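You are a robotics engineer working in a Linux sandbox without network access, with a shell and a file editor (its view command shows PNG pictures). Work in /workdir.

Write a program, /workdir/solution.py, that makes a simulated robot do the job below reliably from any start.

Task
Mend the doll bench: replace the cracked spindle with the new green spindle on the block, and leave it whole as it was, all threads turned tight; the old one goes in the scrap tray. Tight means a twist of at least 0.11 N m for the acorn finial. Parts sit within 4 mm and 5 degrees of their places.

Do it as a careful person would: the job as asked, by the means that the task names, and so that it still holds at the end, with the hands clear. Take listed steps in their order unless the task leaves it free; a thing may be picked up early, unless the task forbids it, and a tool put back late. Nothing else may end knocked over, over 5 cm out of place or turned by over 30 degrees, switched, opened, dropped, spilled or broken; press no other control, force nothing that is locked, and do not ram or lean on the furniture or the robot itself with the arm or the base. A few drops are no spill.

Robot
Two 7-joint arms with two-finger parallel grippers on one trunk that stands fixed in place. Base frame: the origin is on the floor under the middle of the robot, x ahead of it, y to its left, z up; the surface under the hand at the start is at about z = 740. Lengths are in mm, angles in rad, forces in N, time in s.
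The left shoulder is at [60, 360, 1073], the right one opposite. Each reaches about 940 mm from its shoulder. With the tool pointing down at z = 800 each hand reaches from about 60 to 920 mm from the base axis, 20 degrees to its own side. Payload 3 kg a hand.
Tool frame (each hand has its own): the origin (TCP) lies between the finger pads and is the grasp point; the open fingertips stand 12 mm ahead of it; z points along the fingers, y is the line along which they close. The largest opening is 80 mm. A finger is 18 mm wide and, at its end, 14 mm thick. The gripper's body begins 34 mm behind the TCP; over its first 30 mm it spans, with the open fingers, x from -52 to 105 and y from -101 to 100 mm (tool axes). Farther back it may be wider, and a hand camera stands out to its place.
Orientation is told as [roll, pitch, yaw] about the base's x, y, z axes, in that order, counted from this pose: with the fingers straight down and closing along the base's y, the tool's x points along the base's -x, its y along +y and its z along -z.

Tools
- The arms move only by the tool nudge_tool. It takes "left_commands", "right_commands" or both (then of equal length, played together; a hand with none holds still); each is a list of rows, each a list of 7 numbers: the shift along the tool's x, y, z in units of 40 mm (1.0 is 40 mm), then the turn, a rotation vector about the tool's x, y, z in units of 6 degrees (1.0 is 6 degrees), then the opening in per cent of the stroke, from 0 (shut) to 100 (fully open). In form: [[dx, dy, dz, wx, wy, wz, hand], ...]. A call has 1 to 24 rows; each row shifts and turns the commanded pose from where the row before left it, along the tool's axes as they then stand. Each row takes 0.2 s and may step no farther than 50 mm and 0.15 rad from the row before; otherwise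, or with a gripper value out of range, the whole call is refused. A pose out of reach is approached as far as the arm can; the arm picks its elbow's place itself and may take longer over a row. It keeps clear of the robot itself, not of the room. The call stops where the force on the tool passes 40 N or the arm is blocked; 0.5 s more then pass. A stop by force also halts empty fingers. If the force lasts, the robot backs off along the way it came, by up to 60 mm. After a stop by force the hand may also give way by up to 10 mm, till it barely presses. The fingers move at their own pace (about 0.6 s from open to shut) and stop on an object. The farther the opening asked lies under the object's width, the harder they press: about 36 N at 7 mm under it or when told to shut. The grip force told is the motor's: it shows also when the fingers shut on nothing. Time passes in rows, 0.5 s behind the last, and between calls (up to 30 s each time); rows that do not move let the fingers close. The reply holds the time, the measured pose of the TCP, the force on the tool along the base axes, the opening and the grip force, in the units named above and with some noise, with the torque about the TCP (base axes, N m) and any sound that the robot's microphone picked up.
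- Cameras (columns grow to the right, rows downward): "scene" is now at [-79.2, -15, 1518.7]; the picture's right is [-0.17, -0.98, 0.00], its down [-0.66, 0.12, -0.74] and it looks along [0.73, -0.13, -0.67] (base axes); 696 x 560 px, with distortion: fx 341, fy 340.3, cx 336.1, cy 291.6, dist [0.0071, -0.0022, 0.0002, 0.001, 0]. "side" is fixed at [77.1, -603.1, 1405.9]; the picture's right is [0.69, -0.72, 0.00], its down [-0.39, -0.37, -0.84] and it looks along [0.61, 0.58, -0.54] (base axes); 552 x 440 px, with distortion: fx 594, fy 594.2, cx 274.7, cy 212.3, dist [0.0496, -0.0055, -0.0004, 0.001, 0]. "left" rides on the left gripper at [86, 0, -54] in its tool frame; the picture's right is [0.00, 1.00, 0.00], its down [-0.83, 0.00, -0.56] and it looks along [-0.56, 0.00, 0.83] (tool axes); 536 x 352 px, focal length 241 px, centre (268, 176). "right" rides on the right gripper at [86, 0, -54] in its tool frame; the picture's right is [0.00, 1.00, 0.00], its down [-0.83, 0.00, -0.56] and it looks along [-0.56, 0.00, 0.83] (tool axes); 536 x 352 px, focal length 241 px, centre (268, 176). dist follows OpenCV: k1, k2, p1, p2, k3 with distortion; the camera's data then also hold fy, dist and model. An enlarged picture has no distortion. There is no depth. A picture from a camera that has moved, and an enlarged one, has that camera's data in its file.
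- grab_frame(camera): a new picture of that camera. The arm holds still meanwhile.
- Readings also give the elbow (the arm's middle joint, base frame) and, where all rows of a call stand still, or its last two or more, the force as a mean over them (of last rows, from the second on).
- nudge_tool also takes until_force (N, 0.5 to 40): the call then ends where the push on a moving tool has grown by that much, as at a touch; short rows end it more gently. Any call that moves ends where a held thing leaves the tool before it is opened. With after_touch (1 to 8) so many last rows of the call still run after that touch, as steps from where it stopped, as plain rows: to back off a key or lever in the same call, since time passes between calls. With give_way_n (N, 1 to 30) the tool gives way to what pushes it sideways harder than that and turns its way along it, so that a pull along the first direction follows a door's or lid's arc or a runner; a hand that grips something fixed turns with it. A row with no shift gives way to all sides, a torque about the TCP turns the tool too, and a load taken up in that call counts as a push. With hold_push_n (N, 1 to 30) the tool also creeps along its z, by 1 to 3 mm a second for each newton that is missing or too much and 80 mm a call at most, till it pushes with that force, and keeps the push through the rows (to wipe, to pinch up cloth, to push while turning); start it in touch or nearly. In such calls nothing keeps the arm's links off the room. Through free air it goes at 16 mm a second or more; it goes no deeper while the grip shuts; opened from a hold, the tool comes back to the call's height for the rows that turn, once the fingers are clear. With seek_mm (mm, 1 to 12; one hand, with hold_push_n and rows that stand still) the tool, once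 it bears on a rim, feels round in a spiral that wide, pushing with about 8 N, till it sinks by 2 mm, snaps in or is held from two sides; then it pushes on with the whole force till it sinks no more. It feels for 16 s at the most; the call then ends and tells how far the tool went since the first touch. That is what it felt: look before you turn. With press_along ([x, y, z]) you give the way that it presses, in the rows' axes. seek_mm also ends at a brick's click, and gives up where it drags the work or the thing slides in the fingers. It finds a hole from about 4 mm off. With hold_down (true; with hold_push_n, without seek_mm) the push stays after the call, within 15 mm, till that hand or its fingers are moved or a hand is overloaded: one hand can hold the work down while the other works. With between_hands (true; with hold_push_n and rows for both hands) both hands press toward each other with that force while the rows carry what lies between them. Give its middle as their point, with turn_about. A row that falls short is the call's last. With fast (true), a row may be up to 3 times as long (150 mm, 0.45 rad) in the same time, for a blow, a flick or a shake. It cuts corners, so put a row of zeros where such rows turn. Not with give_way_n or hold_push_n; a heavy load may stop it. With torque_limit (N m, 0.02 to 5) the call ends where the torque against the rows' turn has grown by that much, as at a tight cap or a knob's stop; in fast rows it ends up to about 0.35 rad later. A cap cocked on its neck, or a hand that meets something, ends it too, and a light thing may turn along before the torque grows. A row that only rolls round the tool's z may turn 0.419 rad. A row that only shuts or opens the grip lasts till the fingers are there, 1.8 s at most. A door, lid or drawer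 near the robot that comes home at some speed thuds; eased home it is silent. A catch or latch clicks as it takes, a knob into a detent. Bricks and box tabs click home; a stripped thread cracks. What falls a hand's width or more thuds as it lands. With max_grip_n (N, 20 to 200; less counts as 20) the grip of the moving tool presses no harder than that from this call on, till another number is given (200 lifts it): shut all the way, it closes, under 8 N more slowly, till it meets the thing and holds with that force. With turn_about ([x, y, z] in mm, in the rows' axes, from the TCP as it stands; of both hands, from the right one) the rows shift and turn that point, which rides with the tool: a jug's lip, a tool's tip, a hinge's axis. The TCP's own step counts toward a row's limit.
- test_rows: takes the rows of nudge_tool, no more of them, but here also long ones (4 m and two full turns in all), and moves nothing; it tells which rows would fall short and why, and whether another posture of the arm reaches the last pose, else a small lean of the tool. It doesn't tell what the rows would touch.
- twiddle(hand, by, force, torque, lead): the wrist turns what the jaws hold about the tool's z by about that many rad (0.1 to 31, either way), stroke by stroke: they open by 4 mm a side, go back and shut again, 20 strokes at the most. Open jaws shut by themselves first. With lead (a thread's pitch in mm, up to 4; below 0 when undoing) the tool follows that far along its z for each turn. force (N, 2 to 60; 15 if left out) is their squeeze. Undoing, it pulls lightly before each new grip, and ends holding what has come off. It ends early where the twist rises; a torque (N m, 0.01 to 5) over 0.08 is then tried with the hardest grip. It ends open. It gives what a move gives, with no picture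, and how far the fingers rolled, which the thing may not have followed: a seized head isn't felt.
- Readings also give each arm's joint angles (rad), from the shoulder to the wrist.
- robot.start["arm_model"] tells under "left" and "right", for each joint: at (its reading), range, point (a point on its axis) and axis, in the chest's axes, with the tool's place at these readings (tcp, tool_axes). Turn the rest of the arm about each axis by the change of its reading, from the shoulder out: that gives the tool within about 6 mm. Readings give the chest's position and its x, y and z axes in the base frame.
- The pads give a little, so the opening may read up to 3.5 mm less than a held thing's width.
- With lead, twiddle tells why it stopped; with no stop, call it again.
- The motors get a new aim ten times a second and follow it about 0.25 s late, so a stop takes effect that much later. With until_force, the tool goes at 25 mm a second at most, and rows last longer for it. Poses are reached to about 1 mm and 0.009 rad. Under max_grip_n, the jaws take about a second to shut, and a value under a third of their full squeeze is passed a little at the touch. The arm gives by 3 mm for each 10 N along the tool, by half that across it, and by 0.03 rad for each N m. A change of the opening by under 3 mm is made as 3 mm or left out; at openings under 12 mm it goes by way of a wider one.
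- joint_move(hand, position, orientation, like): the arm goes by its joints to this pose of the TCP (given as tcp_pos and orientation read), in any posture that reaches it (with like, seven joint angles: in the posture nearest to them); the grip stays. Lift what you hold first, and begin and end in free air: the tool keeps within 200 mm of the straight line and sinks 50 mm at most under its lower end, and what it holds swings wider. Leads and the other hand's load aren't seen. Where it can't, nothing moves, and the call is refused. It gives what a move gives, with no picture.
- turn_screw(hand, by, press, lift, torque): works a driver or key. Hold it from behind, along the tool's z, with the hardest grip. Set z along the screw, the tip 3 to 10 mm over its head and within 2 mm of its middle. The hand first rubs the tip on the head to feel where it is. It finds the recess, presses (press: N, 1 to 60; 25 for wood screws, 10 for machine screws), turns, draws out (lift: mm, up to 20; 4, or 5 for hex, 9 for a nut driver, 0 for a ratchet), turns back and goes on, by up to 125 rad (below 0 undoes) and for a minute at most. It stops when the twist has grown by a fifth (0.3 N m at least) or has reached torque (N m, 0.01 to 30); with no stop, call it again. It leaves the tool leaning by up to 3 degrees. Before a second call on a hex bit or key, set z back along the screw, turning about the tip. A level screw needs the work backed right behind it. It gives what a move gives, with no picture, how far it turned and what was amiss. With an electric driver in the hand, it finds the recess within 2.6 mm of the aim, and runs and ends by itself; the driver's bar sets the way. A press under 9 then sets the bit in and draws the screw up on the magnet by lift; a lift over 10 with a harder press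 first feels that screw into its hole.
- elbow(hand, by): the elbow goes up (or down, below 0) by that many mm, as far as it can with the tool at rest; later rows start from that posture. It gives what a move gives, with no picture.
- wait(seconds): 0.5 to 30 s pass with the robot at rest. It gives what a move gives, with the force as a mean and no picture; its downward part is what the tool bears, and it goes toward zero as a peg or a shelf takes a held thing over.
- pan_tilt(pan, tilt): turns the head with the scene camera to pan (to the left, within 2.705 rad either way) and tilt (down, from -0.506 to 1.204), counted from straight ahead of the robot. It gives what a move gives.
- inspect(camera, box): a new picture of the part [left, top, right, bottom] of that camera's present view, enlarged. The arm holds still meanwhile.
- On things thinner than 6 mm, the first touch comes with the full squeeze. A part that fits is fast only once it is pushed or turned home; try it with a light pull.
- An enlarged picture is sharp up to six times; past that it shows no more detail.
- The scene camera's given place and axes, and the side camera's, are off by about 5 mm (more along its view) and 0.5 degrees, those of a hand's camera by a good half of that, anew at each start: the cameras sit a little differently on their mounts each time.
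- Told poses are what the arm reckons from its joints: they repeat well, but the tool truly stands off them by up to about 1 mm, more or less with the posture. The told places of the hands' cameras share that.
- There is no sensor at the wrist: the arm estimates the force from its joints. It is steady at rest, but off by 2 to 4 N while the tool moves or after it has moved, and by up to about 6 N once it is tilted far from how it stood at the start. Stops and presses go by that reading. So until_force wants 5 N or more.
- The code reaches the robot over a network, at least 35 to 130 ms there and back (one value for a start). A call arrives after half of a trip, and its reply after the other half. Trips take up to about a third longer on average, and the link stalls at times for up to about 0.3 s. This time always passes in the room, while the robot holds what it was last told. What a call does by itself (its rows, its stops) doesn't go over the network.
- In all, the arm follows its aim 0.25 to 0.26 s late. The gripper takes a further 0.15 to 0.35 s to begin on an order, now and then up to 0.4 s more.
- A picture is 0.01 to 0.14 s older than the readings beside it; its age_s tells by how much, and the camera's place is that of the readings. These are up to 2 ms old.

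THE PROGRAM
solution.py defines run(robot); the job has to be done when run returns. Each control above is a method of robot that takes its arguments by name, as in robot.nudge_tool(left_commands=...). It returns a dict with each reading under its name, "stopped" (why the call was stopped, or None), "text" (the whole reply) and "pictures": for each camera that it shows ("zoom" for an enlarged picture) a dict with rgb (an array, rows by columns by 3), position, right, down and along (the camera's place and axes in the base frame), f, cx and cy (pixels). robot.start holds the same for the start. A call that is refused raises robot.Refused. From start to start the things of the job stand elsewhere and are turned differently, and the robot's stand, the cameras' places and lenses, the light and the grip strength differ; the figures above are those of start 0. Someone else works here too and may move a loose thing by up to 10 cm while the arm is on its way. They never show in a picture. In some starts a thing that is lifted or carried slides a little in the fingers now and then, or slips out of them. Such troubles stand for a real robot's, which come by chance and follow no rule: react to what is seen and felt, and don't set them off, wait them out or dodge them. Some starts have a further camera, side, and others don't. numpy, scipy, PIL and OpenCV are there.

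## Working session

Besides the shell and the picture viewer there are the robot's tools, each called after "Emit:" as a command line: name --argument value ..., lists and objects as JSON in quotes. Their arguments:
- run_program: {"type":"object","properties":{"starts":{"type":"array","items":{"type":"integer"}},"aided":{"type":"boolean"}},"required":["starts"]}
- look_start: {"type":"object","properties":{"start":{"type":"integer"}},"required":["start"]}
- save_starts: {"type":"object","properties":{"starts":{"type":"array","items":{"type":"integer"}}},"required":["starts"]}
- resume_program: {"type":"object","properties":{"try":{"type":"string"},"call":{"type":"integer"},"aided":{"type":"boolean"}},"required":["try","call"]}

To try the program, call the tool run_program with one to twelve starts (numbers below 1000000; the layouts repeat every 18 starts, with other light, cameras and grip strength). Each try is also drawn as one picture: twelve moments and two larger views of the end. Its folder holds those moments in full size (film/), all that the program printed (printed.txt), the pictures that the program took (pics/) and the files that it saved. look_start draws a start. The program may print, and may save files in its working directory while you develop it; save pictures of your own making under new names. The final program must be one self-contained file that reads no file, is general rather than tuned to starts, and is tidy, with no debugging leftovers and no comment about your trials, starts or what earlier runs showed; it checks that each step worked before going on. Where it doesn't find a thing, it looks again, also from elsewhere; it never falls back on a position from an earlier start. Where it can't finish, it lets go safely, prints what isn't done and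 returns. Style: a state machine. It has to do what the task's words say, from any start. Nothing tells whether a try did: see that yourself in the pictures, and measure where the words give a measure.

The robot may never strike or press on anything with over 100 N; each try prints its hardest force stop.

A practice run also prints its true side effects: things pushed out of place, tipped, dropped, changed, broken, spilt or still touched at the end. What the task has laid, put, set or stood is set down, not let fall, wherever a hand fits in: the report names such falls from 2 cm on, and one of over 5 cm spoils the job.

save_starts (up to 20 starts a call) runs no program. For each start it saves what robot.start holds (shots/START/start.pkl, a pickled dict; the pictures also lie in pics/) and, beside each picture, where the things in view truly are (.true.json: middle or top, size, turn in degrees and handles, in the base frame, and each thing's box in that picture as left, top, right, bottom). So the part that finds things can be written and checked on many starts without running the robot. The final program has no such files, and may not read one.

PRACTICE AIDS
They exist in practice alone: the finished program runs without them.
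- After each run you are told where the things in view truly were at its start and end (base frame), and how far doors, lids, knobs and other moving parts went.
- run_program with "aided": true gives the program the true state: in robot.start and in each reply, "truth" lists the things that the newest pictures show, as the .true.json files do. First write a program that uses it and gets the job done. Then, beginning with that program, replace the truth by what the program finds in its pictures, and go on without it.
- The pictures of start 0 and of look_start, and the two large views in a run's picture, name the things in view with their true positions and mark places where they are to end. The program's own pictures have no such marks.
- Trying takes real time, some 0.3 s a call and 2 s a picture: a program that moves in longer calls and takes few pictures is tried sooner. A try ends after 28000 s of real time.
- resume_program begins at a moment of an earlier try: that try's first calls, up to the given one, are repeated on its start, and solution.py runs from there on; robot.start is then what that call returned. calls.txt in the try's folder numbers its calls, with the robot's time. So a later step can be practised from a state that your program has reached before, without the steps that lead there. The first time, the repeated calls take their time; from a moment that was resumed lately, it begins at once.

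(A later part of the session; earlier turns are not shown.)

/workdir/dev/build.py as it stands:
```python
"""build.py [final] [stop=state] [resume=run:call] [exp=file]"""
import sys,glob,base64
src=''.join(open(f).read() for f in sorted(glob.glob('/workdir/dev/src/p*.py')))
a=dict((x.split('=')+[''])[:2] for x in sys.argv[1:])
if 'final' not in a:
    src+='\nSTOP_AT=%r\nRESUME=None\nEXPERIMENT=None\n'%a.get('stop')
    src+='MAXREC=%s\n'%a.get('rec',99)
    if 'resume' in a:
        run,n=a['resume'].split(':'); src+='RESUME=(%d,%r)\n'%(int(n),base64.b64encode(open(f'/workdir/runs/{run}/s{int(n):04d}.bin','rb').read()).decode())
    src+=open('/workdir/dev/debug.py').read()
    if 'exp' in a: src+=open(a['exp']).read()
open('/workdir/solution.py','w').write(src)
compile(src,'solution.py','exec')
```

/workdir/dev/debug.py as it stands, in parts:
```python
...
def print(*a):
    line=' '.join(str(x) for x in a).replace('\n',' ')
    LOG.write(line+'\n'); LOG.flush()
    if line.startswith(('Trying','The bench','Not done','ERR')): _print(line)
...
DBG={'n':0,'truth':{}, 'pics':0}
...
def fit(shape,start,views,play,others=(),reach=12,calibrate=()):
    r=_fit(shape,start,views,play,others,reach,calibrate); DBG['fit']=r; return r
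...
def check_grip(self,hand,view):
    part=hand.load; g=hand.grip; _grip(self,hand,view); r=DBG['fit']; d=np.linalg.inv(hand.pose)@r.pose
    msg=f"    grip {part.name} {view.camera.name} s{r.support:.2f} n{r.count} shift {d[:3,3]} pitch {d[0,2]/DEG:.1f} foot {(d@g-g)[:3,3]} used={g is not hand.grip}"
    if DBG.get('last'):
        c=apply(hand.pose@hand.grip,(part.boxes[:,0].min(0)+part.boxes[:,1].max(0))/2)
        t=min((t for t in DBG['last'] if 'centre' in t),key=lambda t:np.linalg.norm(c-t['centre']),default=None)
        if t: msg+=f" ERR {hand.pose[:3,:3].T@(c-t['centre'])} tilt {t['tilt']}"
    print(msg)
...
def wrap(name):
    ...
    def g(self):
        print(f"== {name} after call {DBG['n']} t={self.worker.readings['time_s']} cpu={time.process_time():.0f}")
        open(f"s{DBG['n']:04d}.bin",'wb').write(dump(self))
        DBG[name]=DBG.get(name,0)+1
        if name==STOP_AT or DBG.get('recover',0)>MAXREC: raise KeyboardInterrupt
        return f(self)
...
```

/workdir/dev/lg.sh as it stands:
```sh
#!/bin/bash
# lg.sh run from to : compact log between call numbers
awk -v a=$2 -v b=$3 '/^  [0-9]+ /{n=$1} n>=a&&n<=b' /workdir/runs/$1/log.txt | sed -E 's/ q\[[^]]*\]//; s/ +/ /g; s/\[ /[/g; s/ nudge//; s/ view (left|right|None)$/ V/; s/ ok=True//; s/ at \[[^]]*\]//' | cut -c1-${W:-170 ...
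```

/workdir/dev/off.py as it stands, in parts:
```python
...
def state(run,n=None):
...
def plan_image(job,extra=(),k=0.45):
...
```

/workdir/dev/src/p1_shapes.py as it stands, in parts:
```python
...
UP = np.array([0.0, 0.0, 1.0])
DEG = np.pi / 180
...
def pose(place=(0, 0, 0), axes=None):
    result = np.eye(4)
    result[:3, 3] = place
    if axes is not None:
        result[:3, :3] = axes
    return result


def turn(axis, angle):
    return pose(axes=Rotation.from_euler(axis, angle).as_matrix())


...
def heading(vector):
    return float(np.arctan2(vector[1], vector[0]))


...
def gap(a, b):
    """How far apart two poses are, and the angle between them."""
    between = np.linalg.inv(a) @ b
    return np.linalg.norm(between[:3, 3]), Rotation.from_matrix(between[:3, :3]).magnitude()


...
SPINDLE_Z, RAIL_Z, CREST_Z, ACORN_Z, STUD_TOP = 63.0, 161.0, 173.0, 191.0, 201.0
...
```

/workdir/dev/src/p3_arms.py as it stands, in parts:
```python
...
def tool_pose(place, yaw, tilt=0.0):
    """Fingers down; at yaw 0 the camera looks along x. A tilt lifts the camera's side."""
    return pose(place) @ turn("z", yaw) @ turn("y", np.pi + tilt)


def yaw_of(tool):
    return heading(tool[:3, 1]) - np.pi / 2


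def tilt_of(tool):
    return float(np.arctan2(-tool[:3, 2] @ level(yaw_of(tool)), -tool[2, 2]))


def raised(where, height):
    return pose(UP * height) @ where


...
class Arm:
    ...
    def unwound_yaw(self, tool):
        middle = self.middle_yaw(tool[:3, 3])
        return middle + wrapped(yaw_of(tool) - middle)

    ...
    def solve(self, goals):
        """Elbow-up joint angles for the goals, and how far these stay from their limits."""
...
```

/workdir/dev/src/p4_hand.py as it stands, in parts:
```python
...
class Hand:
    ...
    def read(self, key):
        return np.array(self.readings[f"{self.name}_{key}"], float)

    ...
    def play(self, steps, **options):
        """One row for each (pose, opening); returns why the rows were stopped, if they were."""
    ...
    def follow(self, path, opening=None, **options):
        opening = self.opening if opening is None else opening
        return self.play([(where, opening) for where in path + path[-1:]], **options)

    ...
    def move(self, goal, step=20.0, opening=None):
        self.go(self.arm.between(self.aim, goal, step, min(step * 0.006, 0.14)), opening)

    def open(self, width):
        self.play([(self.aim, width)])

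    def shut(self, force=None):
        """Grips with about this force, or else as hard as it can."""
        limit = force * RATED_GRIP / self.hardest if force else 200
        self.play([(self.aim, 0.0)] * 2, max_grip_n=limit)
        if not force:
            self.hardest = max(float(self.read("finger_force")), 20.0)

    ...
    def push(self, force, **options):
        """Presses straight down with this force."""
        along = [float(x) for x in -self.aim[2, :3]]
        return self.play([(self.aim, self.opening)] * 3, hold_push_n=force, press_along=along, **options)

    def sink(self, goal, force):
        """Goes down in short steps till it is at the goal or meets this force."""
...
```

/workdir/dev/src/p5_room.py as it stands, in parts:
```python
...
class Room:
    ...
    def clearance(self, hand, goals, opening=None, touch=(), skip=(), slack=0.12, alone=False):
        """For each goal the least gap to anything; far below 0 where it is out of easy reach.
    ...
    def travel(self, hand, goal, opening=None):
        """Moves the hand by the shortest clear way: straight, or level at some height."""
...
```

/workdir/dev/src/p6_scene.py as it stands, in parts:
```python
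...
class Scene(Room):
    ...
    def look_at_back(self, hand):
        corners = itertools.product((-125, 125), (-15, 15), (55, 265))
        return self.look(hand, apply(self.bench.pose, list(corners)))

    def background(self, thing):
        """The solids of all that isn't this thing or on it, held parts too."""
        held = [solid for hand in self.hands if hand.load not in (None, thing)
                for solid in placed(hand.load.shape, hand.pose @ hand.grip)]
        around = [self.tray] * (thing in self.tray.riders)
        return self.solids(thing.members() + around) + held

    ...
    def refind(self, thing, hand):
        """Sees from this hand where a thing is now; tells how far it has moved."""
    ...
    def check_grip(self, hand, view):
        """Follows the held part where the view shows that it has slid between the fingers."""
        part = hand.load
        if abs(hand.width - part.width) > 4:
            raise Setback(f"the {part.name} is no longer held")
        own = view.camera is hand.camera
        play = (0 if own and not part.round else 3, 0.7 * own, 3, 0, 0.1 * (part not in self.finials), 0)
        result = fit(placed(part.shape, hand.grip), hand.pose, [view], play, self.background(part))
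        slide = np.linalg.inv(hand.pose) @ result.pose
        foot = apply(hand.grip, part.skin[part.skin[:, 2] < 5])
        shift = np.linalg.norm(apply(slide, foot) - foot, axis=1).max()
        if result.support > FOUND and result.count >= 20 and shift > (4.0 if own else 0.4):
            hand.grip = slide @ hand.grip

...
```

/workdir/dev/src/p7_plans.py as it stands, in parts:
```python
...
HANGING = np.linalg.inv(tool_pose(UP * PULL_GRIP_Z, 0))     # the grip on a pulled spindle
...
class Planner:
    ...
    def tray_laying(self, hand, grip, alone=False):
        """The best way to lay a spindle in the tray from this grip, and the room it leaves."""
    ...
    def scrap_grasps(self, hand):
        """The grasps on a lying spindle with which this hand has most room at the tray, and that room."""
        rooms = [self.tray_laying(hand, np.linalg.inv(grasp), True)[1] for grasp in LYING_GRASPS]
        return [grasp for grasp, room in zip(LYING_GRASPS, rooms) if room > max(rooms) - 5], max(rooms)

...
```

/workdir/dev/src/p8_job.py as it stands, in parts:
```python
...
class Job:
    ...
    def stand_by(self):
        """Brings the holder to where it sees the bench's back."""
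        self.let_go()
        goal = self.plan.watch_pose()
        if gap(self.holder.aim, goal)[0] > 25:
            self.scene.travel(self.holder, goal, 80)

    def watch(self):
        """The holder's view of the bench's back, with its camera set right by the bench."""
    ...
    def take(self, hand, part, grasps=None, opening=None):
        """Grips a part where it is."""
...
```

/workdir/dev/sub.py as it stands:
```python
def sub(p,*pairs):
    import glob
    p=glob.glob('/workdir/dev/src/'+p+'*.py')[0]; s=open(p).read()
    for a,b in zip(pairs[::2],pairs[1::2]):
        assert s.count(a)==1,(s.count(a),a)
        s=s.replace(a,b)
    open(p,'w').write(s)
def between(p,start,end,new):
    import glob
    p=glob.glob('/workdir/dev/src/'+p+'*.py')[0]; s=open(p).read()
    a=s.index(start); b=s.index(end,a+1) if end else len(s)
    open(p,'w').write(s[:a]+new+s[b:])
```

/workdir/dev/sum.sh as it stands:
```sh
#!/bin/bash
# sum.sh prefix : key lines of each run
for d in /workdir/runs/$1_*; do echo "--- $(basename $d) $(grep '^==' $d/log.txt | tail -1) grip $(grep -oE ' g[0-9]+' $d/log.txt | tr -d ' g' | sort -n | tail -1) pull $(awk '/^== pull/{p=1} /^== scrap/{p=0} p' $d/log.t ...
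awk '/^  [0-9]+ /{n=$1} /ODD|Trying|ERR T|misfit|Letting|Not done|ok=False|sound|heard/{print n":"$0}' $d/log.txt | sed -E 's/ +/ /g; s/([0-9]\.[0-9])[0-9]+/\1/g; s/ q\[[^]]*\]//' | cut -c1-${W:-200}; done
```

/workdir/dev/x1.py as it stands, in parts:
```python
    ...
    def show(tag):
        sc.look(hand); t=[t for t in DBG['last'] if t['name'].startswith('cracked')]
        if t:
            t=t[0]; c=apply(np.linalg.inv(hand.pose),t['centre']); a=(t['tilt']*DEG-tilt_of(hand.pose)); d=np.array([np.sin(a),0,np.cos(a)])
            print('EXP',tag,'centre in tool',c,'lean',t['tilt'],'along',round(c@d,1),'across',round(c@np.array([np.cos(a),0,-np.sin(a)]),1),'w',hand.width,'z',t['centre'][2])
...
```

```bash
cd /workdir; cat > /tmp/e.py <<'EOF'
exec(open('/workdir/dev/sub.py').read())
sub('p6','play = (0 if own and not part.round else 3, 0.7 * own, 3,','play = (0 if own else 3, 0.7 * own, 3,')
EOF
python3 /tmp/e.py; cat > /tmp/t1.py <<'EOF'
exec(open('/workdir/dev/off.py').read())
job=state('033_start1011',168); h=job.worker; sc=job.scene
print(h.aim[:3,3],yaw_of(h.aim)/DEG)
for grip in (h.grip,HANGING):
    h.grip=grip
    l,room=job.plan.tray_laying(h,h.grip); g=raised(l.arc[0],90)
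    print('room',room,g[:3,3],yaw_of(g)/DEG,tilt_of(g)/DEG, 'end',l.arc[-1][:3,3],tilt_of(l.arc[-1])/DEG,'other',job.plan.scrap_grasps(job.holder)[1])
    G=np.array([raised(l.arc[0],z) for z in (0,45,90,130,170)])
    print(sc.clearance(h,G,slack=0.03),h.arm.solve(G)[1],h.arm.solve(G)[0][2])
    path=np.array(h.arm.between(h.aim,g,15,0.15)); print(sc.clearance(h,path,slack=0.03).round())
cv2.imwrite('/workdir/pics/show.png',plan_image(job,k=0.6))
EOF
python3 /tmp/t1.py
```

```text
[ 612.91  -69.36 1037.  ] 50.92315062329653
room 18.0 [703.4  218.48 905.3 ] -129.11291232281005 26.99999999999998 end [682.42 192.68 772.89] 13.99999999999997 other 17.0
[  0.    18.51  63.51 103.51 140.56] [0.24 0.25 0.26 0.27 0.28] [ 0.73  1.06  0.    1.    0.13  0.63 -3.39]
[  46.   40.   38.   41.   47.   55.   63.   71.   78.   85.   86.   88.   88.   84.   77.   75.   77.   84. -210. -300. -300. -300. -300.   64.   64.]
room 17.676589617719173 [719.46 205.34 903.09] -149.11291232281005 26.99999999999998 end [690.21 187.85 771.54] 26.99999999999998 other 17.0
[  0.    20.39  65.39 105.39 128.13] [0.24 0.32 0.36 0.36 0.34] [ 0.72  1.08  0.    0.96 -0.13  0.64 -2.88]
[  49.   41.   37.   39.   46.   53.   62.   69.   77.   82.   84.   83.   79.   72.   70.   73. -300. -300. -300. -300.   67.   65.]
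```

```bash
cd /workdir; cat > /tmp/e.py <<'EOF'
exec(open('/workdir/dev/sub.py').read())
between('p3','    def between(self, start',None,'''    def between(self, start, goal, step, angle_step):
        """Poses after the start up to the goal, turning the way the last joint allows.

        A hand that tilts far turns while it is upright, so its wrist is never stretched.
        """
        first, last = (np.array([self.unwound_yaw(end), tilt_of(end)]) for end in (start, goal))
        via = first
        if abs(last[1] - first[1]) > 35 * DEG:
            via = (last[0], first[1]) if abs(first[1]) < abs(last[1]) else (first[0], last[1])
        turned = np.cumsum([0, *np.linalg.norm(np.diff([first, via, last], axis=0), axis=1) + 1e-9])
        count = int(max(np.linalg.norm((goal - start)[:3, 3]) / step, turned[2] / angle_step)) + 1
        return [tool_pose(start[:3, 3] + share * (goal - start)[:3, 3],
                          *(np.interp(share * turned[2], turned, angles)
                            for angles in zip(first, via, last)))
                for share in np.arange(1, count) / count] + [goal]
''')
EOF
python3 /tmp/e.py; python3 /tmp/t1.py; python3 dev/build.py resume=033_start1011:162 rec=2
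```

```text
[ 612.91  -69.36 1037.  ] 50.92315062329653
room 18.0 [703.4  218.48 905.3 ] -129.11291232281005 26.99999999999998 end [682.42 192.68 772.89] 13.99999999999997 other 17.0
[  0.    18.51  63.51 103.51 140.56] [0.24 0.25 0.26 0.27 0.28] [ 0.73  1.06  0.    1.    0.13  0.63 -3.39]
[46. 39. 37. 39. 44. 52. 59. 67. 76. 83. 83. 83. 84. 90. 91. 89. 90. 85. 79. 74. 69. 64.]
room 17.676589617719173 [719.46 205.34 903.09] -149.11291232281005 26.99999999999998 end [690.21 187.85 771.54] 26.99999999999998 other 17.0
[  0.    20.39  65.39 105.39 128.13] [0.24 0.32 0.36 0.36 0.34] [ 0.72  1.08  0.    0.96 -0.13  0.64 -2.88]
[49. 41. 36. 36. 39. 45. 50. 58. 64. 72. 79. 79. 79. 82. 89. 89. 88. 87. 81. 76. 71. 65.]
```

Emit:
resume_program --try "runs/033_start1011" --call 162 --aided true

```text
start 1011: the program ran to its end; ended at 504 s after 101 calls; force stops 0; side effects: doll rail is still touched; picture: runs/034_start1011/film.png
truly, at the start (base frame, mm): doll bench seat middle [677.0, -32.0, 841.0], turned -133.0 degrees; green spindle middle [736.0, -17.0, 857.0], turned -133.0 degrees; green spindle middle [712.0, -42.0, 857.0], turned -133.0 degrees; green spindle middle [682.0, -189.0, 806.0], turned -95.0 degrees; green spindle middle [665.0, -91.0, 857.0], turned -133.0 degrees; spindle rail middle [700.0, -55.0, 907.0], turned -133.0 degrees; yellow crest board middle [700.0, -54.0, 933.0], turned -133.0 degrees; acorn finial middle [761.0, 9.0, 946.0], turned -133.0 degrees; acorn finial middle [640.0, -118.0, 946.0], turned -133.0 degrees; cracked spindle middle [689.0, -67.0, 857.0], turned -133.0 degrees; doll scrap top [691.0, 202.0, 744.0], turned -129.0 degrees; block middle [680.0, -217.0, 752.0], turned -95.0 degrees
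truly, at the end (base frame, mm): doll bench seat middle [429.0, -320.0, 1133.0], turned -179.0 degrees; green spindle middle [480.0, -351.0, 1150.0], turned -179.0 degrees; green spindle middle [446.0, -352.0, 1150.0], turned -179.0 degrees; green spindle middle [413.0, -352.0, 1150.0], turned -161.0 degrees; green spindle middle [378.0, -352.0, 1149.0], turned -179.0 degrees; spindle rail middle [429.0, -351.0, 1220.0], turned -180.0 degrees; yellow crest board middle [719.0, -340.0, 760.0], turned -150.0 degrees; acorn finial middle [580.0, -220.0, 756.0], turned 97.0 degrees; acorn finial middle [560.0, -300.0, 756.0], turned 161.0 degrees; cracked spindle middle [689.0, 202.0, 750.0], turned -43.0 degrees; doll scrap top [692.0, 203.0, 744.0], turned -129.0 degrees
truly, parts that move: kit box inner wall turns from 90 (shut) to 0 (open) degrees: -0 at the start, -0 to -0 on the way, -0 at the end
Trying to fit the new spindle, the rail, the crest board and the finials: the bench isn't where it was.
Trying to find out how things stand: the bench isn't to be seen.
Trying to find out how things stand: the bench isn't to be seen.
```

```bash
cd /workdir; dev/sum.sh 034; grep '^==' runs/034_start1011/log.txt | tr '\n' ';' | sed 's/after call //g; s/== //g'
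```

```text
--- 034_start1011 == recover after call 263 t=503.0 cpu=24 grip 27 pull 
227: ODD bench held=False believed [616. -32. 841.] truth doll bench s [616,-33,870] -160/0
227: ODD new spindle held=False believed [611. -68. 857.] truth green spindl [611,-69,887] -142/1
227: track bench ok=False s0.0 n74 at [627.4 -62.2 740. ] moved [0. 0. 0.] 0.0 ERR [-0.5 -0.9] -0.0
227: search bench ok=False s0.0 
227:Trying to fit the new spindle, the rail, the crest board and the finials: the bench isn't where it was.
233: ODD bench held=False believed [616. -32. 841.] truth doll bench s [520,-219,1106] -179/1
233: ODD new spindle held=False believed [611. -68. 857.] truth green spindl [571,-251,1123] -179/1
235: track bench ok=False s0.0 n453 at [627.4 -62.2 740. ] moved [0. 0. 0.] 0.0 ERR [-109.3 -187.8] 19.5
235: track finial ok=False s0.8 n21 at [ 559.9 -299.2 740. ] moved [0. 0. 0.] 0.0 ERR [-0.0 0.8 -0.7 ] acorn finial [560,-300,756] 161/0
235: track bench ok=False s0.0 n455 at [627.4 -62.2 740. ] moved [0. 0. 0.] 0.0 ERR [-109.3 -187.8] 19.5
235: search bench ok=False s0.1 
235: track finial ok=False s0.8 n21 at [ 559.9 -299.2 740. ] moved [0. 0. 0.] 0.0 ERR [-0.0 0.8 -0.7 ] acorn finial [560,-300,756] 161/0
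235: track finial ok=False s0.8 n21 at [ 561.5 -300.7 740. ] moved [-0. 0. 0.] -0.0 ERR [ 1.5 -0.7 -0.7 ] acorn finial [560,-300,756] 161/0
235: track bench ok=False s0.0 n455 at [627.4 -62.2 740. ] moved [0. 0. 0.] 0.0 ERR [-109.3 -187.8] 19.5
235: search bench ok=False s0.2 
235: track finial ok=False s0.8 n21 at [ 559.9 -299.2 740. ] moved [0. 0. 0.] 0.0 ERR [-0.0 0.8 -0.7 ] acorn finial [560,-300,756] 161/0
235: track finial ok=False s0.8 n21 at [ 561.5 -300.7 740. ] moved [-0. 0. 0.] -0.0 ERR [ 1.5 -0.7 -0.7 ] acorn finial [560,-300,756] 161/0
238: ODD bench held=False believed [616. -32. 841.] truth doll bench s [640,-159,1055] -179/1
238: ODD new spindle held=False believed [611. -68. 857.] truth green spindl [589,-191,1071] -179/1
240: track bench ok=False s0.0 n415 at [627.4 -62.2 740. ] moved [0. 0. 0.] 0.0 ERR [ 11.9 -128.9] 19.8
240: track bench ok=False s0.0 n390 at [627.4 -62.2 740. ] moved [0. 0. 0.] 0.0 ERR [ 11.9 -128.9] 19.8
240: search bench ok=False s0.0 
240: track bench ok=False s0.0 n390 at [627.4 -62.2 740. ] moved [0. 0. 0.] 0.0 ERR [ 11.9 -128.9] 19.8
240: search bench ok=False s0.1 
244: ODD bench held=False believed [616. -32. 841.] truth doll bench s [429,-319,1134] -180/1
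244: ODD new spindle held=False believed [611. -68. 857.] truth green spindl [480,-350,1152] -180/1
246: track bench ok=False s0.0 n437 at [627.4 -62.2 740. ] moved [0. 0. 0.] 0.0 ERR [-198.1 -289.0] 20.1
246: track bench ok=False s0.0 n433 at [627.4 -62.2 740. ] moved [0. 0. 0.] 0.0 ERR [-198.1 -289.0] 20.1
246: search bench ok=False s0.1 
246: track bench ok=False s0.0 n433 at [627.4 -62.2 740. ] moved [0. 0. 0.] 0.0 ERR [-198.1 -289.0] 20.1
246: search bench ok=False s0.1 
246:Trying to find out how things stand: the bench isn't to be seen.
251: ODD bench held=False believed [616. -32. 841.] truth doll bench s [519,-219,1104] -180/1
251: ODD new spindle held=False believed [611. -68. 857.] truth green spindl [570,-251,1121] -180/1
253: track bench ok=False s0.0 n453 at [627.4 -62.2 740. ] moved [0. 0. 0.] 0.0 ERR [-109.3 -188.4] 19.8
253: track finial ok=False s1.0 n19 at [ 558.5 -298.9 740. ] moved [0. 0. 0.] 0.0 ERR [-1.4 1.0 -0.7 ] acorn finial [560,-300,756] 161/0
253: track bench ok=False s0.0 n453 at [627.4 -62.2 740. ] moved [0. 0. 0.] 0.0 ERR [-109.3 -188.4] 19.8
253: search bench ok=False s0.1 
253: track finial ok=False s1.0 n19 at [ 558.5 -298.9 740. ] moved [0. 0. 0.] 0.0 ERR [-1.4 1.0 -0.7 ] acorn finial [560,-300,756] 161/0
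253: track finial ok=False s1.0 n19 at [ 561.4 -300.5 740. ] moved [0. 0. 0.] -0.0 ERR [ 1.4 -0.5 -0.7 ] acorn finial [560,-300,756] 161/0
253: track bench ok=False s0.0 n453 at [627.4 -62.2 740. ] moved [0. 0. 0.] 0.0 ERR [-109.3 -188.4] 19.8
253: search bench ok=False s0.2 
253: track finial ok=False s1.0 n19 at [ 558.5 -298.9 740. ] moved [0. 0. 0.] 0.0 ERR [-1.4 1.0 -0.7 ] acorn finial [560,-300,756] 161/0
253: track finial ok=False s1.0 n19 at [ 561.4 -300.5 740. ] moved [0. 0. 0.] -0.0 ERR [ 1.4 -0.5 -0.7 ] acorn finial [560,-300,756] 161/0
256: ODD bench held=False believed [616. -32. 841.] truth doll bench s [639,-159,1053] -180/1
256: ODD new spindle held=False believed [611. -68. 857.] truth green spindl [622,-191,1070] -161/1
258: track bench ok=False s0.0 n424 at [627.4 -62.2 740. ] moved [0. 0. 0.] 0.0 ERR [ 11.0 -129.1 ] 19.8
258: track bench ok=False s0.0 n398 at [627.4 -62.2 740. ] moved [0. 0. 0.] 0.0 ERR [ 11.0 -129.1 ] 19.8
258: search bench ok=False s0.0 
258: track bench ok=False s0.0 n398 at [627.4 -62.2 740. ] moved [0. 0. 0.] 0.0 ERR [ 11.0 -129.1 ] 19.8
258: search bench ok=False s0.1 
261: ODD bench held=False believed [616. -32. 841.] truth doll bench s [429,-319,1133] -180/1
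261: ODD new spindle held=False believed [611. -68. 857.] truth green spindl [480,-351,1150] -180/1
262: ODD bench held=False believed [616. -32. 841.] truth doll bench s [429,-320,1133] -179/1
262: ODD new spindle held=False believed [611. -68. 857.] truth green spindl [481,-351,1150] -179/1
263: ODD new spindle held=False believed [611. -68. 857.] truth green spindl [480,-351,1150] -179/1
263: track bench ok=False s0.0 n442 at [627.4 -62.2 740. ] moved [0. 0. 0.] 0.0 ERR [-201.4 -287.4] 19.5
263: track bench ok=False s0.0 n427 at [627.4 -62.2 740. ] moved [0. 0. 0.] 0.0 ERR [-201.4 -287.4] 19.5
263: search bench ok=False s0.1 
263: track bench ok=False s0.0 n427 at [627.4 -62.2 740. ] moved [0. 0. 0.] 0.0 ERR [-201.4 -287.4] 19.5
263: search bench ok=False s0.1 
263:Trying to find out how things stand: the bench isn't to be seen.
scrap 162 t=349.7 cpu=0;build 176 t=376.8 cpu=1;build 201 t=413.7 cpu=2;recover 227 t=448.3 cpu=2;recover 246 t=476.4 cpu=13;recover 263 t=503.0 cpu=24;
```

```bash
cd /workdir; cat > dev/sum.sh <<'EOF'
#!/bin/bash
# sum.sh prefix : key lines of each run
for d in /workdir/runs/$1_*; do echo "--- $(basename $d) $(grep '^==' $d/log.txt | tail -1 | sed 's/after call //') grip $(grep -oE ' g[0-9]+' $d/log.txt | tr -d ' g' | sort -n | tail -1) pulls $(awk '/^== /{p=($2=="pull")} p&&/ wait /' $d/log.txt | wc -l) misfits $(grep misfit $d/log.txt | sed -E 's/ +misfit [a-z ]*//; s/ .*//' | tr '\n' ' ')"
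awk '/^  [0-9]+ /{n=$1} /ODD|Trying|ERR T|Letting|Not done|ok=False|sound|heard/{print n":"$0}' $d/log.txt | sed -E 's/ +/ /g; s/([0-9]\.[0-9])[0-9]+/\1/g; s/ q\[[^]]*\]//; s/Trying to [^:]*:/!!/; s/ at \[.*//' | cut -c1-${W:-140} | head -${N:-8}; done
EOF
W=135 dev/lg.sh 034_start1011 201 227
```

```text
 201 V
 track bench s0.84 n217 moved [0.13 0.26 0. ] 0.06 ERR [-0.08 -0.69] -0.01
== build after call 201 t=413.7 cpu=2
 202 r t419 n24 [660.2,-458.4,854.0] e[0.5,0.7,-0.2] y30.2 t-0.3 F[-1.6,-0.9,1.7] Tz-0.23 w37.8 g0.0 
 203 r t420 n2 [660.3,-458.0,815.2] e[0.6,1.1,-0.8] y30.2 t-0.3 F[-1.0,-0.5,2.5] Tz-0.01 w37.8 g0.1 
 204 r t422 n2 [660.6,-459.0,816.1] e[0.9,0.1,0.1] y30.2 t0.2 F[-0.8,-0.7,1.4] Tz-0.05 w37.8 g0.0 
 205 V
 track rail s1.00 n316 moved [-0.6 0.02 0. ] 0.02 ERR [0.27 1.18 0. ] spindle rail [660,-460,746] -150/0
 206 r t424 n7 [660.2,-458.9,754.2] e[-0.1,-0.1,0.2] y30.2 t0.2 F[-1.0,-0.3,2.2] Tz0.02 w37.8 g0.1 
 207 r t425 n2 [660.2,-458.9,754.3] e[-0.1,-0.1,0.3] y30.2 t0.2 F[-1.2,-0.2,1.9] Tz0.01 w21.2 g27.2 
 208 r t427 n7 [660.4,-459.1,779.4] e[0.1,-0.3,0.4] y30.2 t0.2 F[-0.8,-2.0,1.3] Tz-0.06 w21.2 g27.2 
 209 r t432 n18 [642.4,-100.7,984.6] e[1.0,-0.5,1.3] y20.3 t0.1 F[-1.0,-1.1,1.8] Tz-0.04 w21.2 g26.5 
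 210 r t433 n2 [641.5,-100.8,983.5] e[0.1,-0.6,0.2] y20.3 t0.1 F[-1.4,-0.5,1.4] Tz0.04 w21.2 g27.3 
 211 V
 grip rail right s0.97 n116 shift [0. -0.05 0.97] pitch -0.0 foot [-0. -0.05 0.97] used=False ERR [-0.62 0.03 -0.2 ] tilt 0
 track bench s0.94 n134 moved [0.21 -0.08 0. ] 0.05 ERR [0.13 -0.77] 0.04
 212 r t434 n4 [627.2,-62.3,984.1] e[-0.2,0.4,0.8] y20.3 t0.1 F[-2.2,-0.8,0.9] Tz-0.12 w21.2 g27.2 
 213 r t436 n3 [627.5,-62.9,963.6] e[0.1,-0.2,0.3] y20.3 t0.1 F[-0.8,-0.2,2.9] Tz-0.09 w21.2 g26.7 
 214 V
 grip rail right s0.98 n120 shift [0. 0.61 1.96] pitch -0.1 foot [-0.02 0.61 1.96] used=False ERR [-0.58 -0.06 -1.3 ] tilt 0
 track bench s1.00 n65 moved [-0.07 -0.35 0. ] -0.10 ERR [-0.05 -1.03] -0.04
 215 V
 grip rail left s0.92 n381 shift [0.64 0. 1.29] pitch -0.2 foot [0.58 0. 1.29] used=True ERR [0.02 -0.06 -0.01] tilt 0
 216 r t437 n2 [627.4,-61.8,960.8] e[-0.5,0.3,0.2] y19.8 t0.1 F[-0.6,-0.7,1.9] Tz-0.01 w21.2 g26.5 
 217 r t438 n2 [627.5,-61.9,957.4] e[-0.4,0.2,0.6] y19.8 t0.1 F[-1.5,-2.1,1.6] Tz0.03 w21.2 g27.1 
 218 r t439 n2 [627.6,-62.0,953.9] e[-0.3,0.1,0.9] y19.8 t0.1 F[-0.4,-0.7,2.0] Tz0.03 w21.2 g26.9 
 219 r t440 n2 [627.7,-62.0,949.8] e[-0.2,0.1,0.6] y19.8 t0.1 F[-1.5,-1.1,2.1] Tz-0.05 w21.2 g27.0 
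 220 r t441 n2 [627.7,-62.0,946.0] e[-0.2,0.1,0.6] y19.8 t0.1 F[-0.6,-0.2,1.7] Tz-0.14 w21.2 g27.2 
 221 r t442 n2 [628.0,-62.3,942.9] e[0.1,-0.2,1.3] y19.9 t0.4 F[-1.1,-3.0,4.2] Tz0.02 w21.2 g27.2 
 222 r t443 n2 [627.9,-62.3,939.1] e[-0.0,-0.2,1.3] y19.9 t0.4 F[-0.8,-1.8,2.7] Tz-0.05 w21.2 g26.8 
 223 r t444 n2 [628.4,-62.4,935.6] e[0.5,-0.3,1.6] y19.9 t0.4 F[0.2,-2.3,3.1] Tz0.03 w21.2 g26.9 
 224 r t445 n2 [627.6,-61.8,934.1] e[-0.3,0.3,3.8] y19.8 t0.3 F[-1.2,-2.5,7.1] Tz0.0 w21.2 g27.0 
 225 r t447 n7 [627.8,-62.2,964.1] e[-0.1,-0.1,-0.5] y19.8 t0.1 F[-1.4,-0.7,-1.8] Tz-0.09 w21.2 g26.9 
 226 r t448 n2 [627.8,-62.1,964.1] e[-0.1,-0.0,-0.5] y19.8 t0.1 F[-1.5,-0.8,-1.9] Tz-0.1 w21.2 g26.8 
 227 V
 ODD bench held=False believed [616. -32. 841.] truth doll bench s [616,-33,870] -160/0
 ODD new spindle held=False believed [611. -68. 857.] truth green spindl [611,-69,887] -142/1
 grip rail right s0.91 n117 shift [0. 0.56 -0.78] pitch 6.2 foot [1.68 0.56 -0.92] used=True ERR [0.49 1.13 -0.4 ] tilt 6
 track bench ok=False s0.08 n74 moved [0. 0. 0.] 0.00 ERR [-0.5 -0.92] -0.05
 search bench ok=False s0.07 
Trying to fit the new spindle, the rail, the crest board and the finials: the bench isn't where it was.
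== recover after call 227 t=448.3 cpu=2
```

```bash
cd /workdir
cat > dev/x4.py <<'EOF'
def EXPERIMENT(job):
    hand=job.worker; scene=job.scene; self=job
    def zs(tag,part):
        v=job.watch(); r=fit(part.shape,hand.pose@hand.grip if hand.load else part.pose,[v],(2,0.3,12,0,0.2,0),scene.background(part),20); off=np.linalg.inv(job.bench.pose@part.seat)@r.pose
        print('EXP',tag,'tcp',round(hand.pose[2,3],1),hand.read('wrist_force'),hand.read('wrist_torque'),'off',off[:3,3],round(off[2,0]/DEG,1),round(r.support,2),[(t['centre'],t['tilt']) for t in DBG['last'] if 'seat' in t['name']])
    part=scene.rail; seat=part.seat
    self.take(hand,part); hand.move(raised(hand.aim,25),5); self.stand_by()
    def goal(height=0.0,off=(0,0,0)): return raised(self.bench.pose@pose((off[0],off[1],0))@turn('z',off[2]*DEG)@seat@np.linalg.inv(hand.grip),height)
    above=STUD_TOP+28-seat[2,3]; near=part.clear
    scene.travel(hand,goal(above,(0,40,0))); scene.refind(self.bench,hand); hand.move(goal(above))
    hand.move(goal(near)); scene.refind(self.bench,hand); scene.check_grip(hand,self.watch())
    hand.move(goal(near-4),4); hand.sink(goal(-1.5),5); zs('sunk',part)
    for f in (9,13,18):
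        hand.push(f); zs(f'push {f}',part)
        if hand.pose[2,3]<goal(1.5)[2,3]: break
    hand.open(35); hand.load=None; part.pose=hand.pose@hand.grip; zs('open',part)
EOF
python3 dev/build.py resume=034_start1011:201 exp=dev/x4.py
```

```text
(no output)
```

Emit:
resume_program --try "runs/034_start1011" --call 201 --aided true

```text
start 1011: the program ran to its end; ended at 453 s after 32 calls; force stops 0; side effects: none; picture: runs/035_start1011/film.png
truly, at the start (base frame, mm): doll bench seat middle [677.0, -32.0, 841.0], turned -133.0 degrees; green spindle middle [736.0, -17.0, 857.0], turned -133.0 degrees; green spindle middle [712.0, -42.0, 857.0], turned -133.0 degrees; green spindle middle [682.0, -189.0, 806.0], turned -95.0 degrees; green spindle middle [665.0, -91.0, 857.0], turned -133.0 degrees; spindle rail middle [700.0, -55.0, 907.0], turned -133.0 degrees; yellow crest board middle [700.0, -54.0, 933.0], turned -133.0 degrees; acorn finial middle [761.0, 9.0, 946.0], turned -133.0 degrees; acorn finial middle [640.0, -118.0, 946.0], turned -133.0 degrees; cracked spindle middle [689.0, -67.0, 857.0], turned -133.0 degrees; doll scrap top [691.0, 202.0, 744.0], turned -129.0 degrees; block middle [680.0, -217.0, 752.0], turned -95.0 degrees
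truly, at the end (base frame, mm): doll bench seat middle [617.0, -33.0, 841.0], turned -160.0 degrees; green spindle middle [676.0, -45.0, 857.0], turned -160.0 degrees; green spindle middle [644.0, -57.0, 857.0], turned -160.0 degrees; green spindle middle [612.0, -69.0, 857.0], turned -141.0 degrees; green spindle middle [580.0, -81.0, 857.0], turned -160.0 degrees; spindle rail middle [628.0, -63.0, 907.0], turned -160.0 degrees; yellow crest board middle [719.0, -340.0, 760.0], turned -150.0 degrees; acorn finial middle [580.0, -220.0, 756.0], turned 97.0 degrees; acorn finial middle [560.0, -300.0, 756.0], turned 161.0 degrees; cracked spindle middle [689.0, 202.0, 750.0], turned -43.0 degrees; doll scrap top [692.0, 203.0, 744.0], turned -129.0 degrees; block middle [680.0, -217.0, 752.0], turned -95.0 degrees; scrap tray middle [692.0, 203.0, 756.0], turned -129.0 degrees; leaflet middle [915.0, 10.0, 873.0], turned -93.0 degrees; red jar middle [575.0, 520.0, 755.0], turned -90.0 degrees
truly, parts that move: kit box inner wall turns from 90 (shut) to 0 (open) degrees: -0 at the start, -0 to -0 on the way, -0 at the end
```

```bash
cd /workdir; grep -E 'EXP|ERR T' runs/035_start1011/log.txt | cut -c1-230; W=120 dev/lg.sh 035_start1011 219 240 | grep -vE 'EXP| V$'
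```

```text
EXP sunk tcp 914.6 [-0.4 -1.   5.5] [-0.13  0.03 -0.02] off [-0.22  0.65 -0.5 ] -0.1 0.96 [([617.0, -33.0, 841.0], 0)]
EXP push 9 tcp 914.6 [-1.9 -1.5  9.2] [-0.11 -0.12  0.01] off [-0.21  0.57 -0.56] -0.1 0.96 [([617.0, -33.0, 841.0], 0)]
EXP open tcp 914.5 [-0.2 -0.1  2.3] [-0.09 -0.19 -0.02] off [-0.14  0.56 -0.51] -0.1 0.97 [([617.0, -33.0, 841.0], 0)]
 219 r t440 n2 [627.3,-62.6,947.3] e[0.3,0.0,-0.0] y20.4 t-0.1 F[-1.6,0.0,2.9] Tz-0.1 w21.2 g26.8 
 220 r t441 n2 [627.4,-62.6,943.9] e[0.4,0.0,0.4] y20.4 t-0.1 F[-1.0,-0.2,2.4] Tz-0.17 w21.2 g26.8 
 221 r t442 n2 [627.3,-62.9,939.8] e[0.3,-0.3,0.1] y20.3 t-0.0 F[-0.8,-1.6,2.3] Tz-0.04 w21.2 g26.6 
 222 r t443 n2 [627.4,-62.9,936.1] e[0.4,-0.3,0.2] y20.3 t-0.1 F[-0.9,-1.5,1.7] Tz-0.11 w21.2 g26.6 
 223 r t444 n2 [627.2,-62.8,932.4] e[0.2,-0.2,0.2] y20.3 t-0.1 F[-0.7,-2.2,1.3] Tz-0.12 w21.2 g27.3 
 224 r t445 n2 [627.6,-62.8,928.7] e[0.6,-0.2,0.3] y20.3 t-0.1 F[0.0,-1.5,1.9] Tz-0.21 w21.2 g27.3 
 225 r t446 n2 [627.5,-62.8,925.1] e[0.5,-0.2,0.5] y20.4 t-0.1 F[-0.5,-0.5,3.0] Tz-0.13 w21.2 g27.4 
 226 r t447 n2 [627.6,-62.8,920.7] e[0.6,-0.2,-0.1] y20.4 t-0.1 F[-1.1,-0.7,2.7] Tz-0.1 w21.2 g27.2 
 227 r t448 n2 [627.6,-62.7,917.5] e[0.6,-0.1,0.5] y20.4 t-0.1 F[0.3,0.4,1.9] Tz0.0 w21.2 g27.0 
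 228 r t450 n2 [627.8,-63.0,914.6] e[0.8,-0.4,1.4] y20.4 t-0.1 F[-0.4,-1.0,5.5] Tz-0.02 w21.2 g27.3 
 230 r t451 n3 [627.8,-62.9,914.6] e[0.8,-0.3,1.4] y20.4 t-0.2 F[-1.9,-1.5,9.2] Tz0.01 w21.2 g26.8 
 232 r t453 n1 [627.8,-62.9,914.5] e[0.0,0.0,-0.1] y20.4 t-0.2 F[-0.2,-0.1,2.3] Tz-0.02 w35.3 g0.2 
```

```bash
cd /workdir; cat > dev/x4.py <<'EOF'
def EXPERIMENT(job):
    hand=job.worker; scene=job.scene; self=job
    def zs(tag,part):
        v=scene.look_at_back(job.holder); r=fit(part.shape,hand.pose@hand.grip if hand.load else part.pose,[v],(2,0.3,12,0,0.2,0),scene.background(part),20); off=np.linalg.inv(job.bench.pose@part.seat)@r.pose
        print('EXP',tag,'tcp',round(hand.pose[2,3],1),hand.read('wrist_force'),'off',off[:3,3].round(1),round(off[2,0]/DEG,1),round(r.support,2),[(t['centre'],t['tilt']) for t in DBG['last'] if 'seat' in t['name']])
    part=scene.rail; seat=part.seat
    self.take(hand,part); hand.move(raised(hand.aim,25),5); self.stand_by()
    def goal(height=0.0,off=(0,0,0)): return raised(self.bench.pose@pose((off[0],off[1],0))@turn('z',off[2]*DEG)@seat@np.linalg.inv(hand.grip),height)
    above=STUD_TOP+28-seat[2,3]; near=part.clear
    scene.travel(hand,goal(above,(0,40,0))); scene.refind(self.bench,hand); hand.move(goal(above)); self.watch()
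    for off in ((0,1.2,-0.5),(0,-1.2,-0.5),(1.8,0,0),(0,0,1.3),(0,2.2,0)):
        hand.move(goal(near)); scene.refind(self.bench,hand)
        hand.move(goal(near-4,off),4); d=np.linalg.inv(goal(near-4))@hand.pose; print('EXP off',off,d[:2,3],round(heading(d[:3,0])/DEG,2))
        hand.sink(goal(-1.5,off),5); zs('sunk',part)
        for f in (10,15,20):
            if hand.pose[2,3]<goal(1.5)[2,3]: break
            hand.push(f); zs(f'push {f}',part)
        if hand.pose[2,3]>goal(1.5)[2,3]: break
        hand.open(35); hand.aim=hand.pose; hand.move(goal(0)); hand.shut()
    hand.open(35); hand.load=None; part.pose=hand.pose@hand.grip; zs('open',part)
EOF
python3 dev/build.py resume=034_start1011:201 exp=dev/x4.py
```

```text
(no output)
```

Emit:
resume_program --try "runs/034_start1011" --call 201 --aided true

```text
start 1011: the program ran to its end; ended at 471 s after 51 calls; force stops 0; side effects: none; picture: runs/036_start1011/film.png
truly, at the start (base frame, mm): doll bench seat middle [677.0, -32.0, 841.0], turned -133.0 degrees; green spindle middle [736.0, -17.0, 857.0], turned -133.0 degrees; green spindle middle [712.0, -42.0, 857.0], turned -133.0 degrees; green spindle middle [682.0, -189.0, 806.0], turned -95.0 degrees; green spindle middle [665.0, -91.0, 857.0], turned -133.0 degrees; spindle rail middle [700.0, -55.0, 907.0], turned -133.0 degrees; yellow crest board middle [700.0, -54.0, 933.0], turned -133.0 degrees; acorn finial middle [761.0, 9.0, 946.0], turned -133.0 degrees; acorn finial middle [640.0, -118.0, 946.0], turned -133.0 degrees; cracked spindle middle [689.0, -67.0, 857.0], turned -133.0 degrees; doll scrap top [691.0, 202.0, 744.0], turned -129.0 degrees; block middle [680.0, -217.0, 752.0], turned -95.0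 degrees
truly, at the end (base frame, mm): doll bench seat middle [616.0, -31.0, 841.0], turned -160.0 degrees; green spindle middle [675.0, -44.0, 857.0], turned -160.0 degrees; green spindle middle [643.0, -55.0, 857.0], turned -160.0 degrees; green spindle middle [611.0, -67.0, 857.0], turned -142.0 degrees; green spindle middle [579.0, -79.0, 857.0], turned -160.0 degrees; spindle rail middle [627.0, -61.0, 924.0], turned -160.0 degrees; yellow crest board middle [719.0, -340.0, 760.0], turned -150.0 degrees; acorn finial middle [580.0, -220.0, 756.0], turned 97.0 degrees; acorn finial middle [560.0, -300.0, 756.0], turned 161.0 degrees; cracked spindle middle [689.0, 202.0, 750.0], turned -43.0 degrees; doll scrap top [692.0, 203.0, 744.0], turned -129.0 degrees; block middle [680.0, -217.0, 752.0], turned -95.0 degrees; scrap tray middle [692.0, 203.0, 756.0], turned -129.0 degrees; leaflet middle [915.0, 10.0, 873.0], turned -93.0 degrees; red jar middle [575.0, 520.0, 755.0], turned -90.0 degrees
```

```bash
cd /workdir; grep -E 'EXP|ERR T' runs/036_start1011/log.txt | cut -c1-200
```

```text
EXP off (0, 1.2, -0.5) [ 0.11 -1.46] 0.84
EXP sunk tcp 914.8 [-0.7 -0.7  4.7] off [ 0.1  1.9 -0.5] -0.0 0.96 [([616.0, -34.0, 841.0], 0)]
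EXP off (0, -1.2, -0.5) [-0.45  1.28] 0.4
EXP sunk tcp 932.2 [-0.2 -2.3  7.9] off [-0.3 -0.1 17.5] 5.8 0.94 [([616.0, -31.0, 841.0], 0)]
EXP push 10 tcp 931.7 [ 1.  -2.   9.6] off [-0.2 -0.  17.1] 5.8 0.95 [([616.0, -31.0, 841.0], 0)]
EXP push 15 tcp 931.7 [-0.8 -4.5 14.5] off [-0.2 -0.  17.1] 5.9 0.95 [([616.0, -31.0, 841.0], 0)]
EXP push 20 tcp 931.5 [-3.2 -6.1 20.3] off [-0.2 -0.4 17. ] 5.9 0.94 [([616.0, -31.0, 841.0], 0)]
EXP open tcp 931.4 [-1.5 -0.6  2.8] off [ 0.2 -0.4 17. ] 5.9 0.95 [([616.0, -31.0, 841.0], 0)]
```

```bash
cd /workdir; cat > /tmp/e.py <<'EOF'
exec(open('/workdir/dev/sub.py').read())
sub('p4','''    def open(self, width):''','''    def home_in(self, goal):
        """Takes out the last error of a move; returns the aim that puts the tool at the goal."""
        for _ in range(5):
            shift, angle = gap(self.pose, goal)
            if shift < 0.4 and angle < 0.003:
                break
            self.follow([self.aim @ np.linalg.inv(self.pose) @ goal])
        return self.aim

    def open(self, width):''')
EOF
python3 /tmp/e.py
cat > dev/x4.py <<'EOF'
def EXPERIMENT(job):
    hand=job.worker; scene=job.scene; self=job
    def zs(tag,part):
        v=scene.look_at_back(job.holder); r=fit(part.shape,hand.pose@hand.grip if hand.load else part.pose,[v],(2,0.3,12,0,0.2,0),scene.background(part),20); off=np.linalg.inv(job.bench.pose@part.seat)@r.pose
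        print('EXP',tag,'tcp',round(hand.pose[2,3],1),hand.read('wrist_force'),'off',off[:3,3].round(1),round(off[2,0]/DEG,1),round(r.support,2),[(t['centre'],t['tilt']) for t in DBG['last'] if 'seat' in t['name']])
        return off
    part=scene.rail; seat=part.seat
    self.take(hand,part); hand.move(raised(hand.aim,25),5); self.stand_by()
    def goal(height=0.0,off=(0,0,0)): return raised(self.bench.pose@pose((off[0],off[1],0))@turn('z',off[2]*DEG)@seat@np.linalg.inv(hand.grip),height)
    above=STUD_TOP+28-seat[2,3]; near=part.clear
    scene.travel(hand,goal(above,(0,40,0))); scene.refind(self.bench,hand); hand.move(goal(above)); self.watch()
    for k,off in enumerate(((0,-1.2,-0.5),(0,-1.2,0.6),(0,-1.5,-0.6),(1.5,-1,0.5),(0,-1.2,-0.6))):
        hand.move(goal(near)); scene.refind(self.bench,hand)
        g=goal(near-4,off); hand.move(g,4); hand.home_in(g); d=np.linalg.inv(g)@hand.pose; print('EXP off',off,'left',d[:3,3],round(heading(d[:3,0])/DEG,2))
        bias=np.linalg.inv(g)@hand.aim
        for h in np.arange(near-8,-3,-4.0):
            hand.follow([goal(h,off)@bias])
            if hand.read('wrist_force')[2]>6.5: break
        o=zs('sunk',part)
        if hand.pose[2,3]>goal(1.5)[2,3]:
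            if k in (0,1,3):
                for amp in (1.0,2.0):
                    a=hand.aim; rows=[(a@turn('z',x*amp*DEG),0.0) for x in (0,0,0.5,1,1,0.5,0,-0.5,-1,-1,-0.5,0,0)]
                    st=hand.play(rows,hold_push_n=8); zs(f'wiggle {amp} {st}',part)
                    if hand.pose[2,3]<goal(1.5)[2,3]: break
            if hand.pose[2,3]>goal(1.5)[2,3]:
                hand.open(35); hand.load=None; part.pose=self.bench.pose@seat@o; hand.aim=hand.pose; hand.move(goal(50)); hand.shut()
                sg=np.sign(o[2,0]); top=part.pose@np.array([sg*66,0,12,1]); p=pose(top[:3]+UP*16)@pose(axes=goal()[:3,:3])
                hand.move(raised(p,20)); hand.move(p,5); hand.push(10); o=zs('pressed',part); hand.push(10); o=zs('pressed',part); hand.move(raised(hand.pose,40)); 
                if o[2,3]>2: break
                hand.move(goal(50),opening=35); part.pose=self.bench.pose@seat; scene.refind(self.bench,hand); hand.load=part
        hand.open(35); hand.aim=hand.pose; hand.move(goal(0)); hand.shut()
EOF
python3 dev/build.py resume=034_start1011:201 exp=dev/x4.py
```

```text
(no output)
```

Emit:
resume_program --try "runs/034_start1011" --call 201 --aided true

```text
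start 1011: the program ran to its end; ended at 471 s after 44 calls; force stops 0; side effects: none; picture: runs/037_start1011/film.png
truly, at the start (base frame, mm): doll bench seat middle [677.0, -32.0, 841.0], turned -133.0 degrees; green spindle middle [736.0, -17.0, 857.0], turned -133.0 degrees; green spindle middle [712.0, -42.0, 857.0], turned -133.0 degrees; green spindle middle [682.0, -189.0, 806.0], turned -95.0 degrees; green spindle middle [665.0, -91.0, 857.0], turned -133.0 degrees; spindle rail middle [700.0, -55.0, 907.0], turned -133.0 degrees; yellow crest board middle [700.0, -54.0, 933.0], turned -133.0 degrees; acorn finial middle [761.0, 9.0, 946.0], turned -133.0 degrees; acorn finial middle [640.0, -118.0, 946.0], turned -133.0 degrees; cracked spindle middle [689.0, -67.0, 857.0], turned -133.0 degrees; doll scrap top [691.0, 202.0, 744.0], turned -129.0 degrees; block middle [680.0, -217.0, 752.0], turned -95.0 degrees
truly, at the end (base frame, mm): doll bench seat middle [615.0, -31.0, 841.0], turned -160.0 degrees; green spindle middle [674.0, -44.0, 857.0], turned -160.0 degrees; green spindle middle [642.0, -56.0, 857.0], turned -160.0 degrees; green spindle middle [610.0, -67.0, 857.0], turned -141.0 degrees; green spindle middle [578.0, -79.0, 857.0], turned -160.0 degrees; spindle rail middle [626.0, -61.0, 924.0], turned -160.0 degrees; yellow crest board middle [719.0, -340.0, 760.0], turned -150.0 degrees; acorn finial middle [580.0, -220.0, 756.0], turned 97.0 degrees; acorn finial middle [560.0, -300.0, 756.0], turned 161.0 degrees; cracked spindle middle [689.0, 202.0, 750.0], turned -43.0 degrees; doll scrap top [692.0, 203.0, 744.0], turned -129.0 degrees; scrap tray middle [692.0, 203.0, 756.0], turned -129.0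 degrees; block middle [680.0, -217.0, 752.0], turned -95.0 degrees; leaflet middle [915.0, 10.0, 873.0], turned -93.0 degrees; red jar middle [575.0, 520.0, 755.0], turned -90.0 degrees
```

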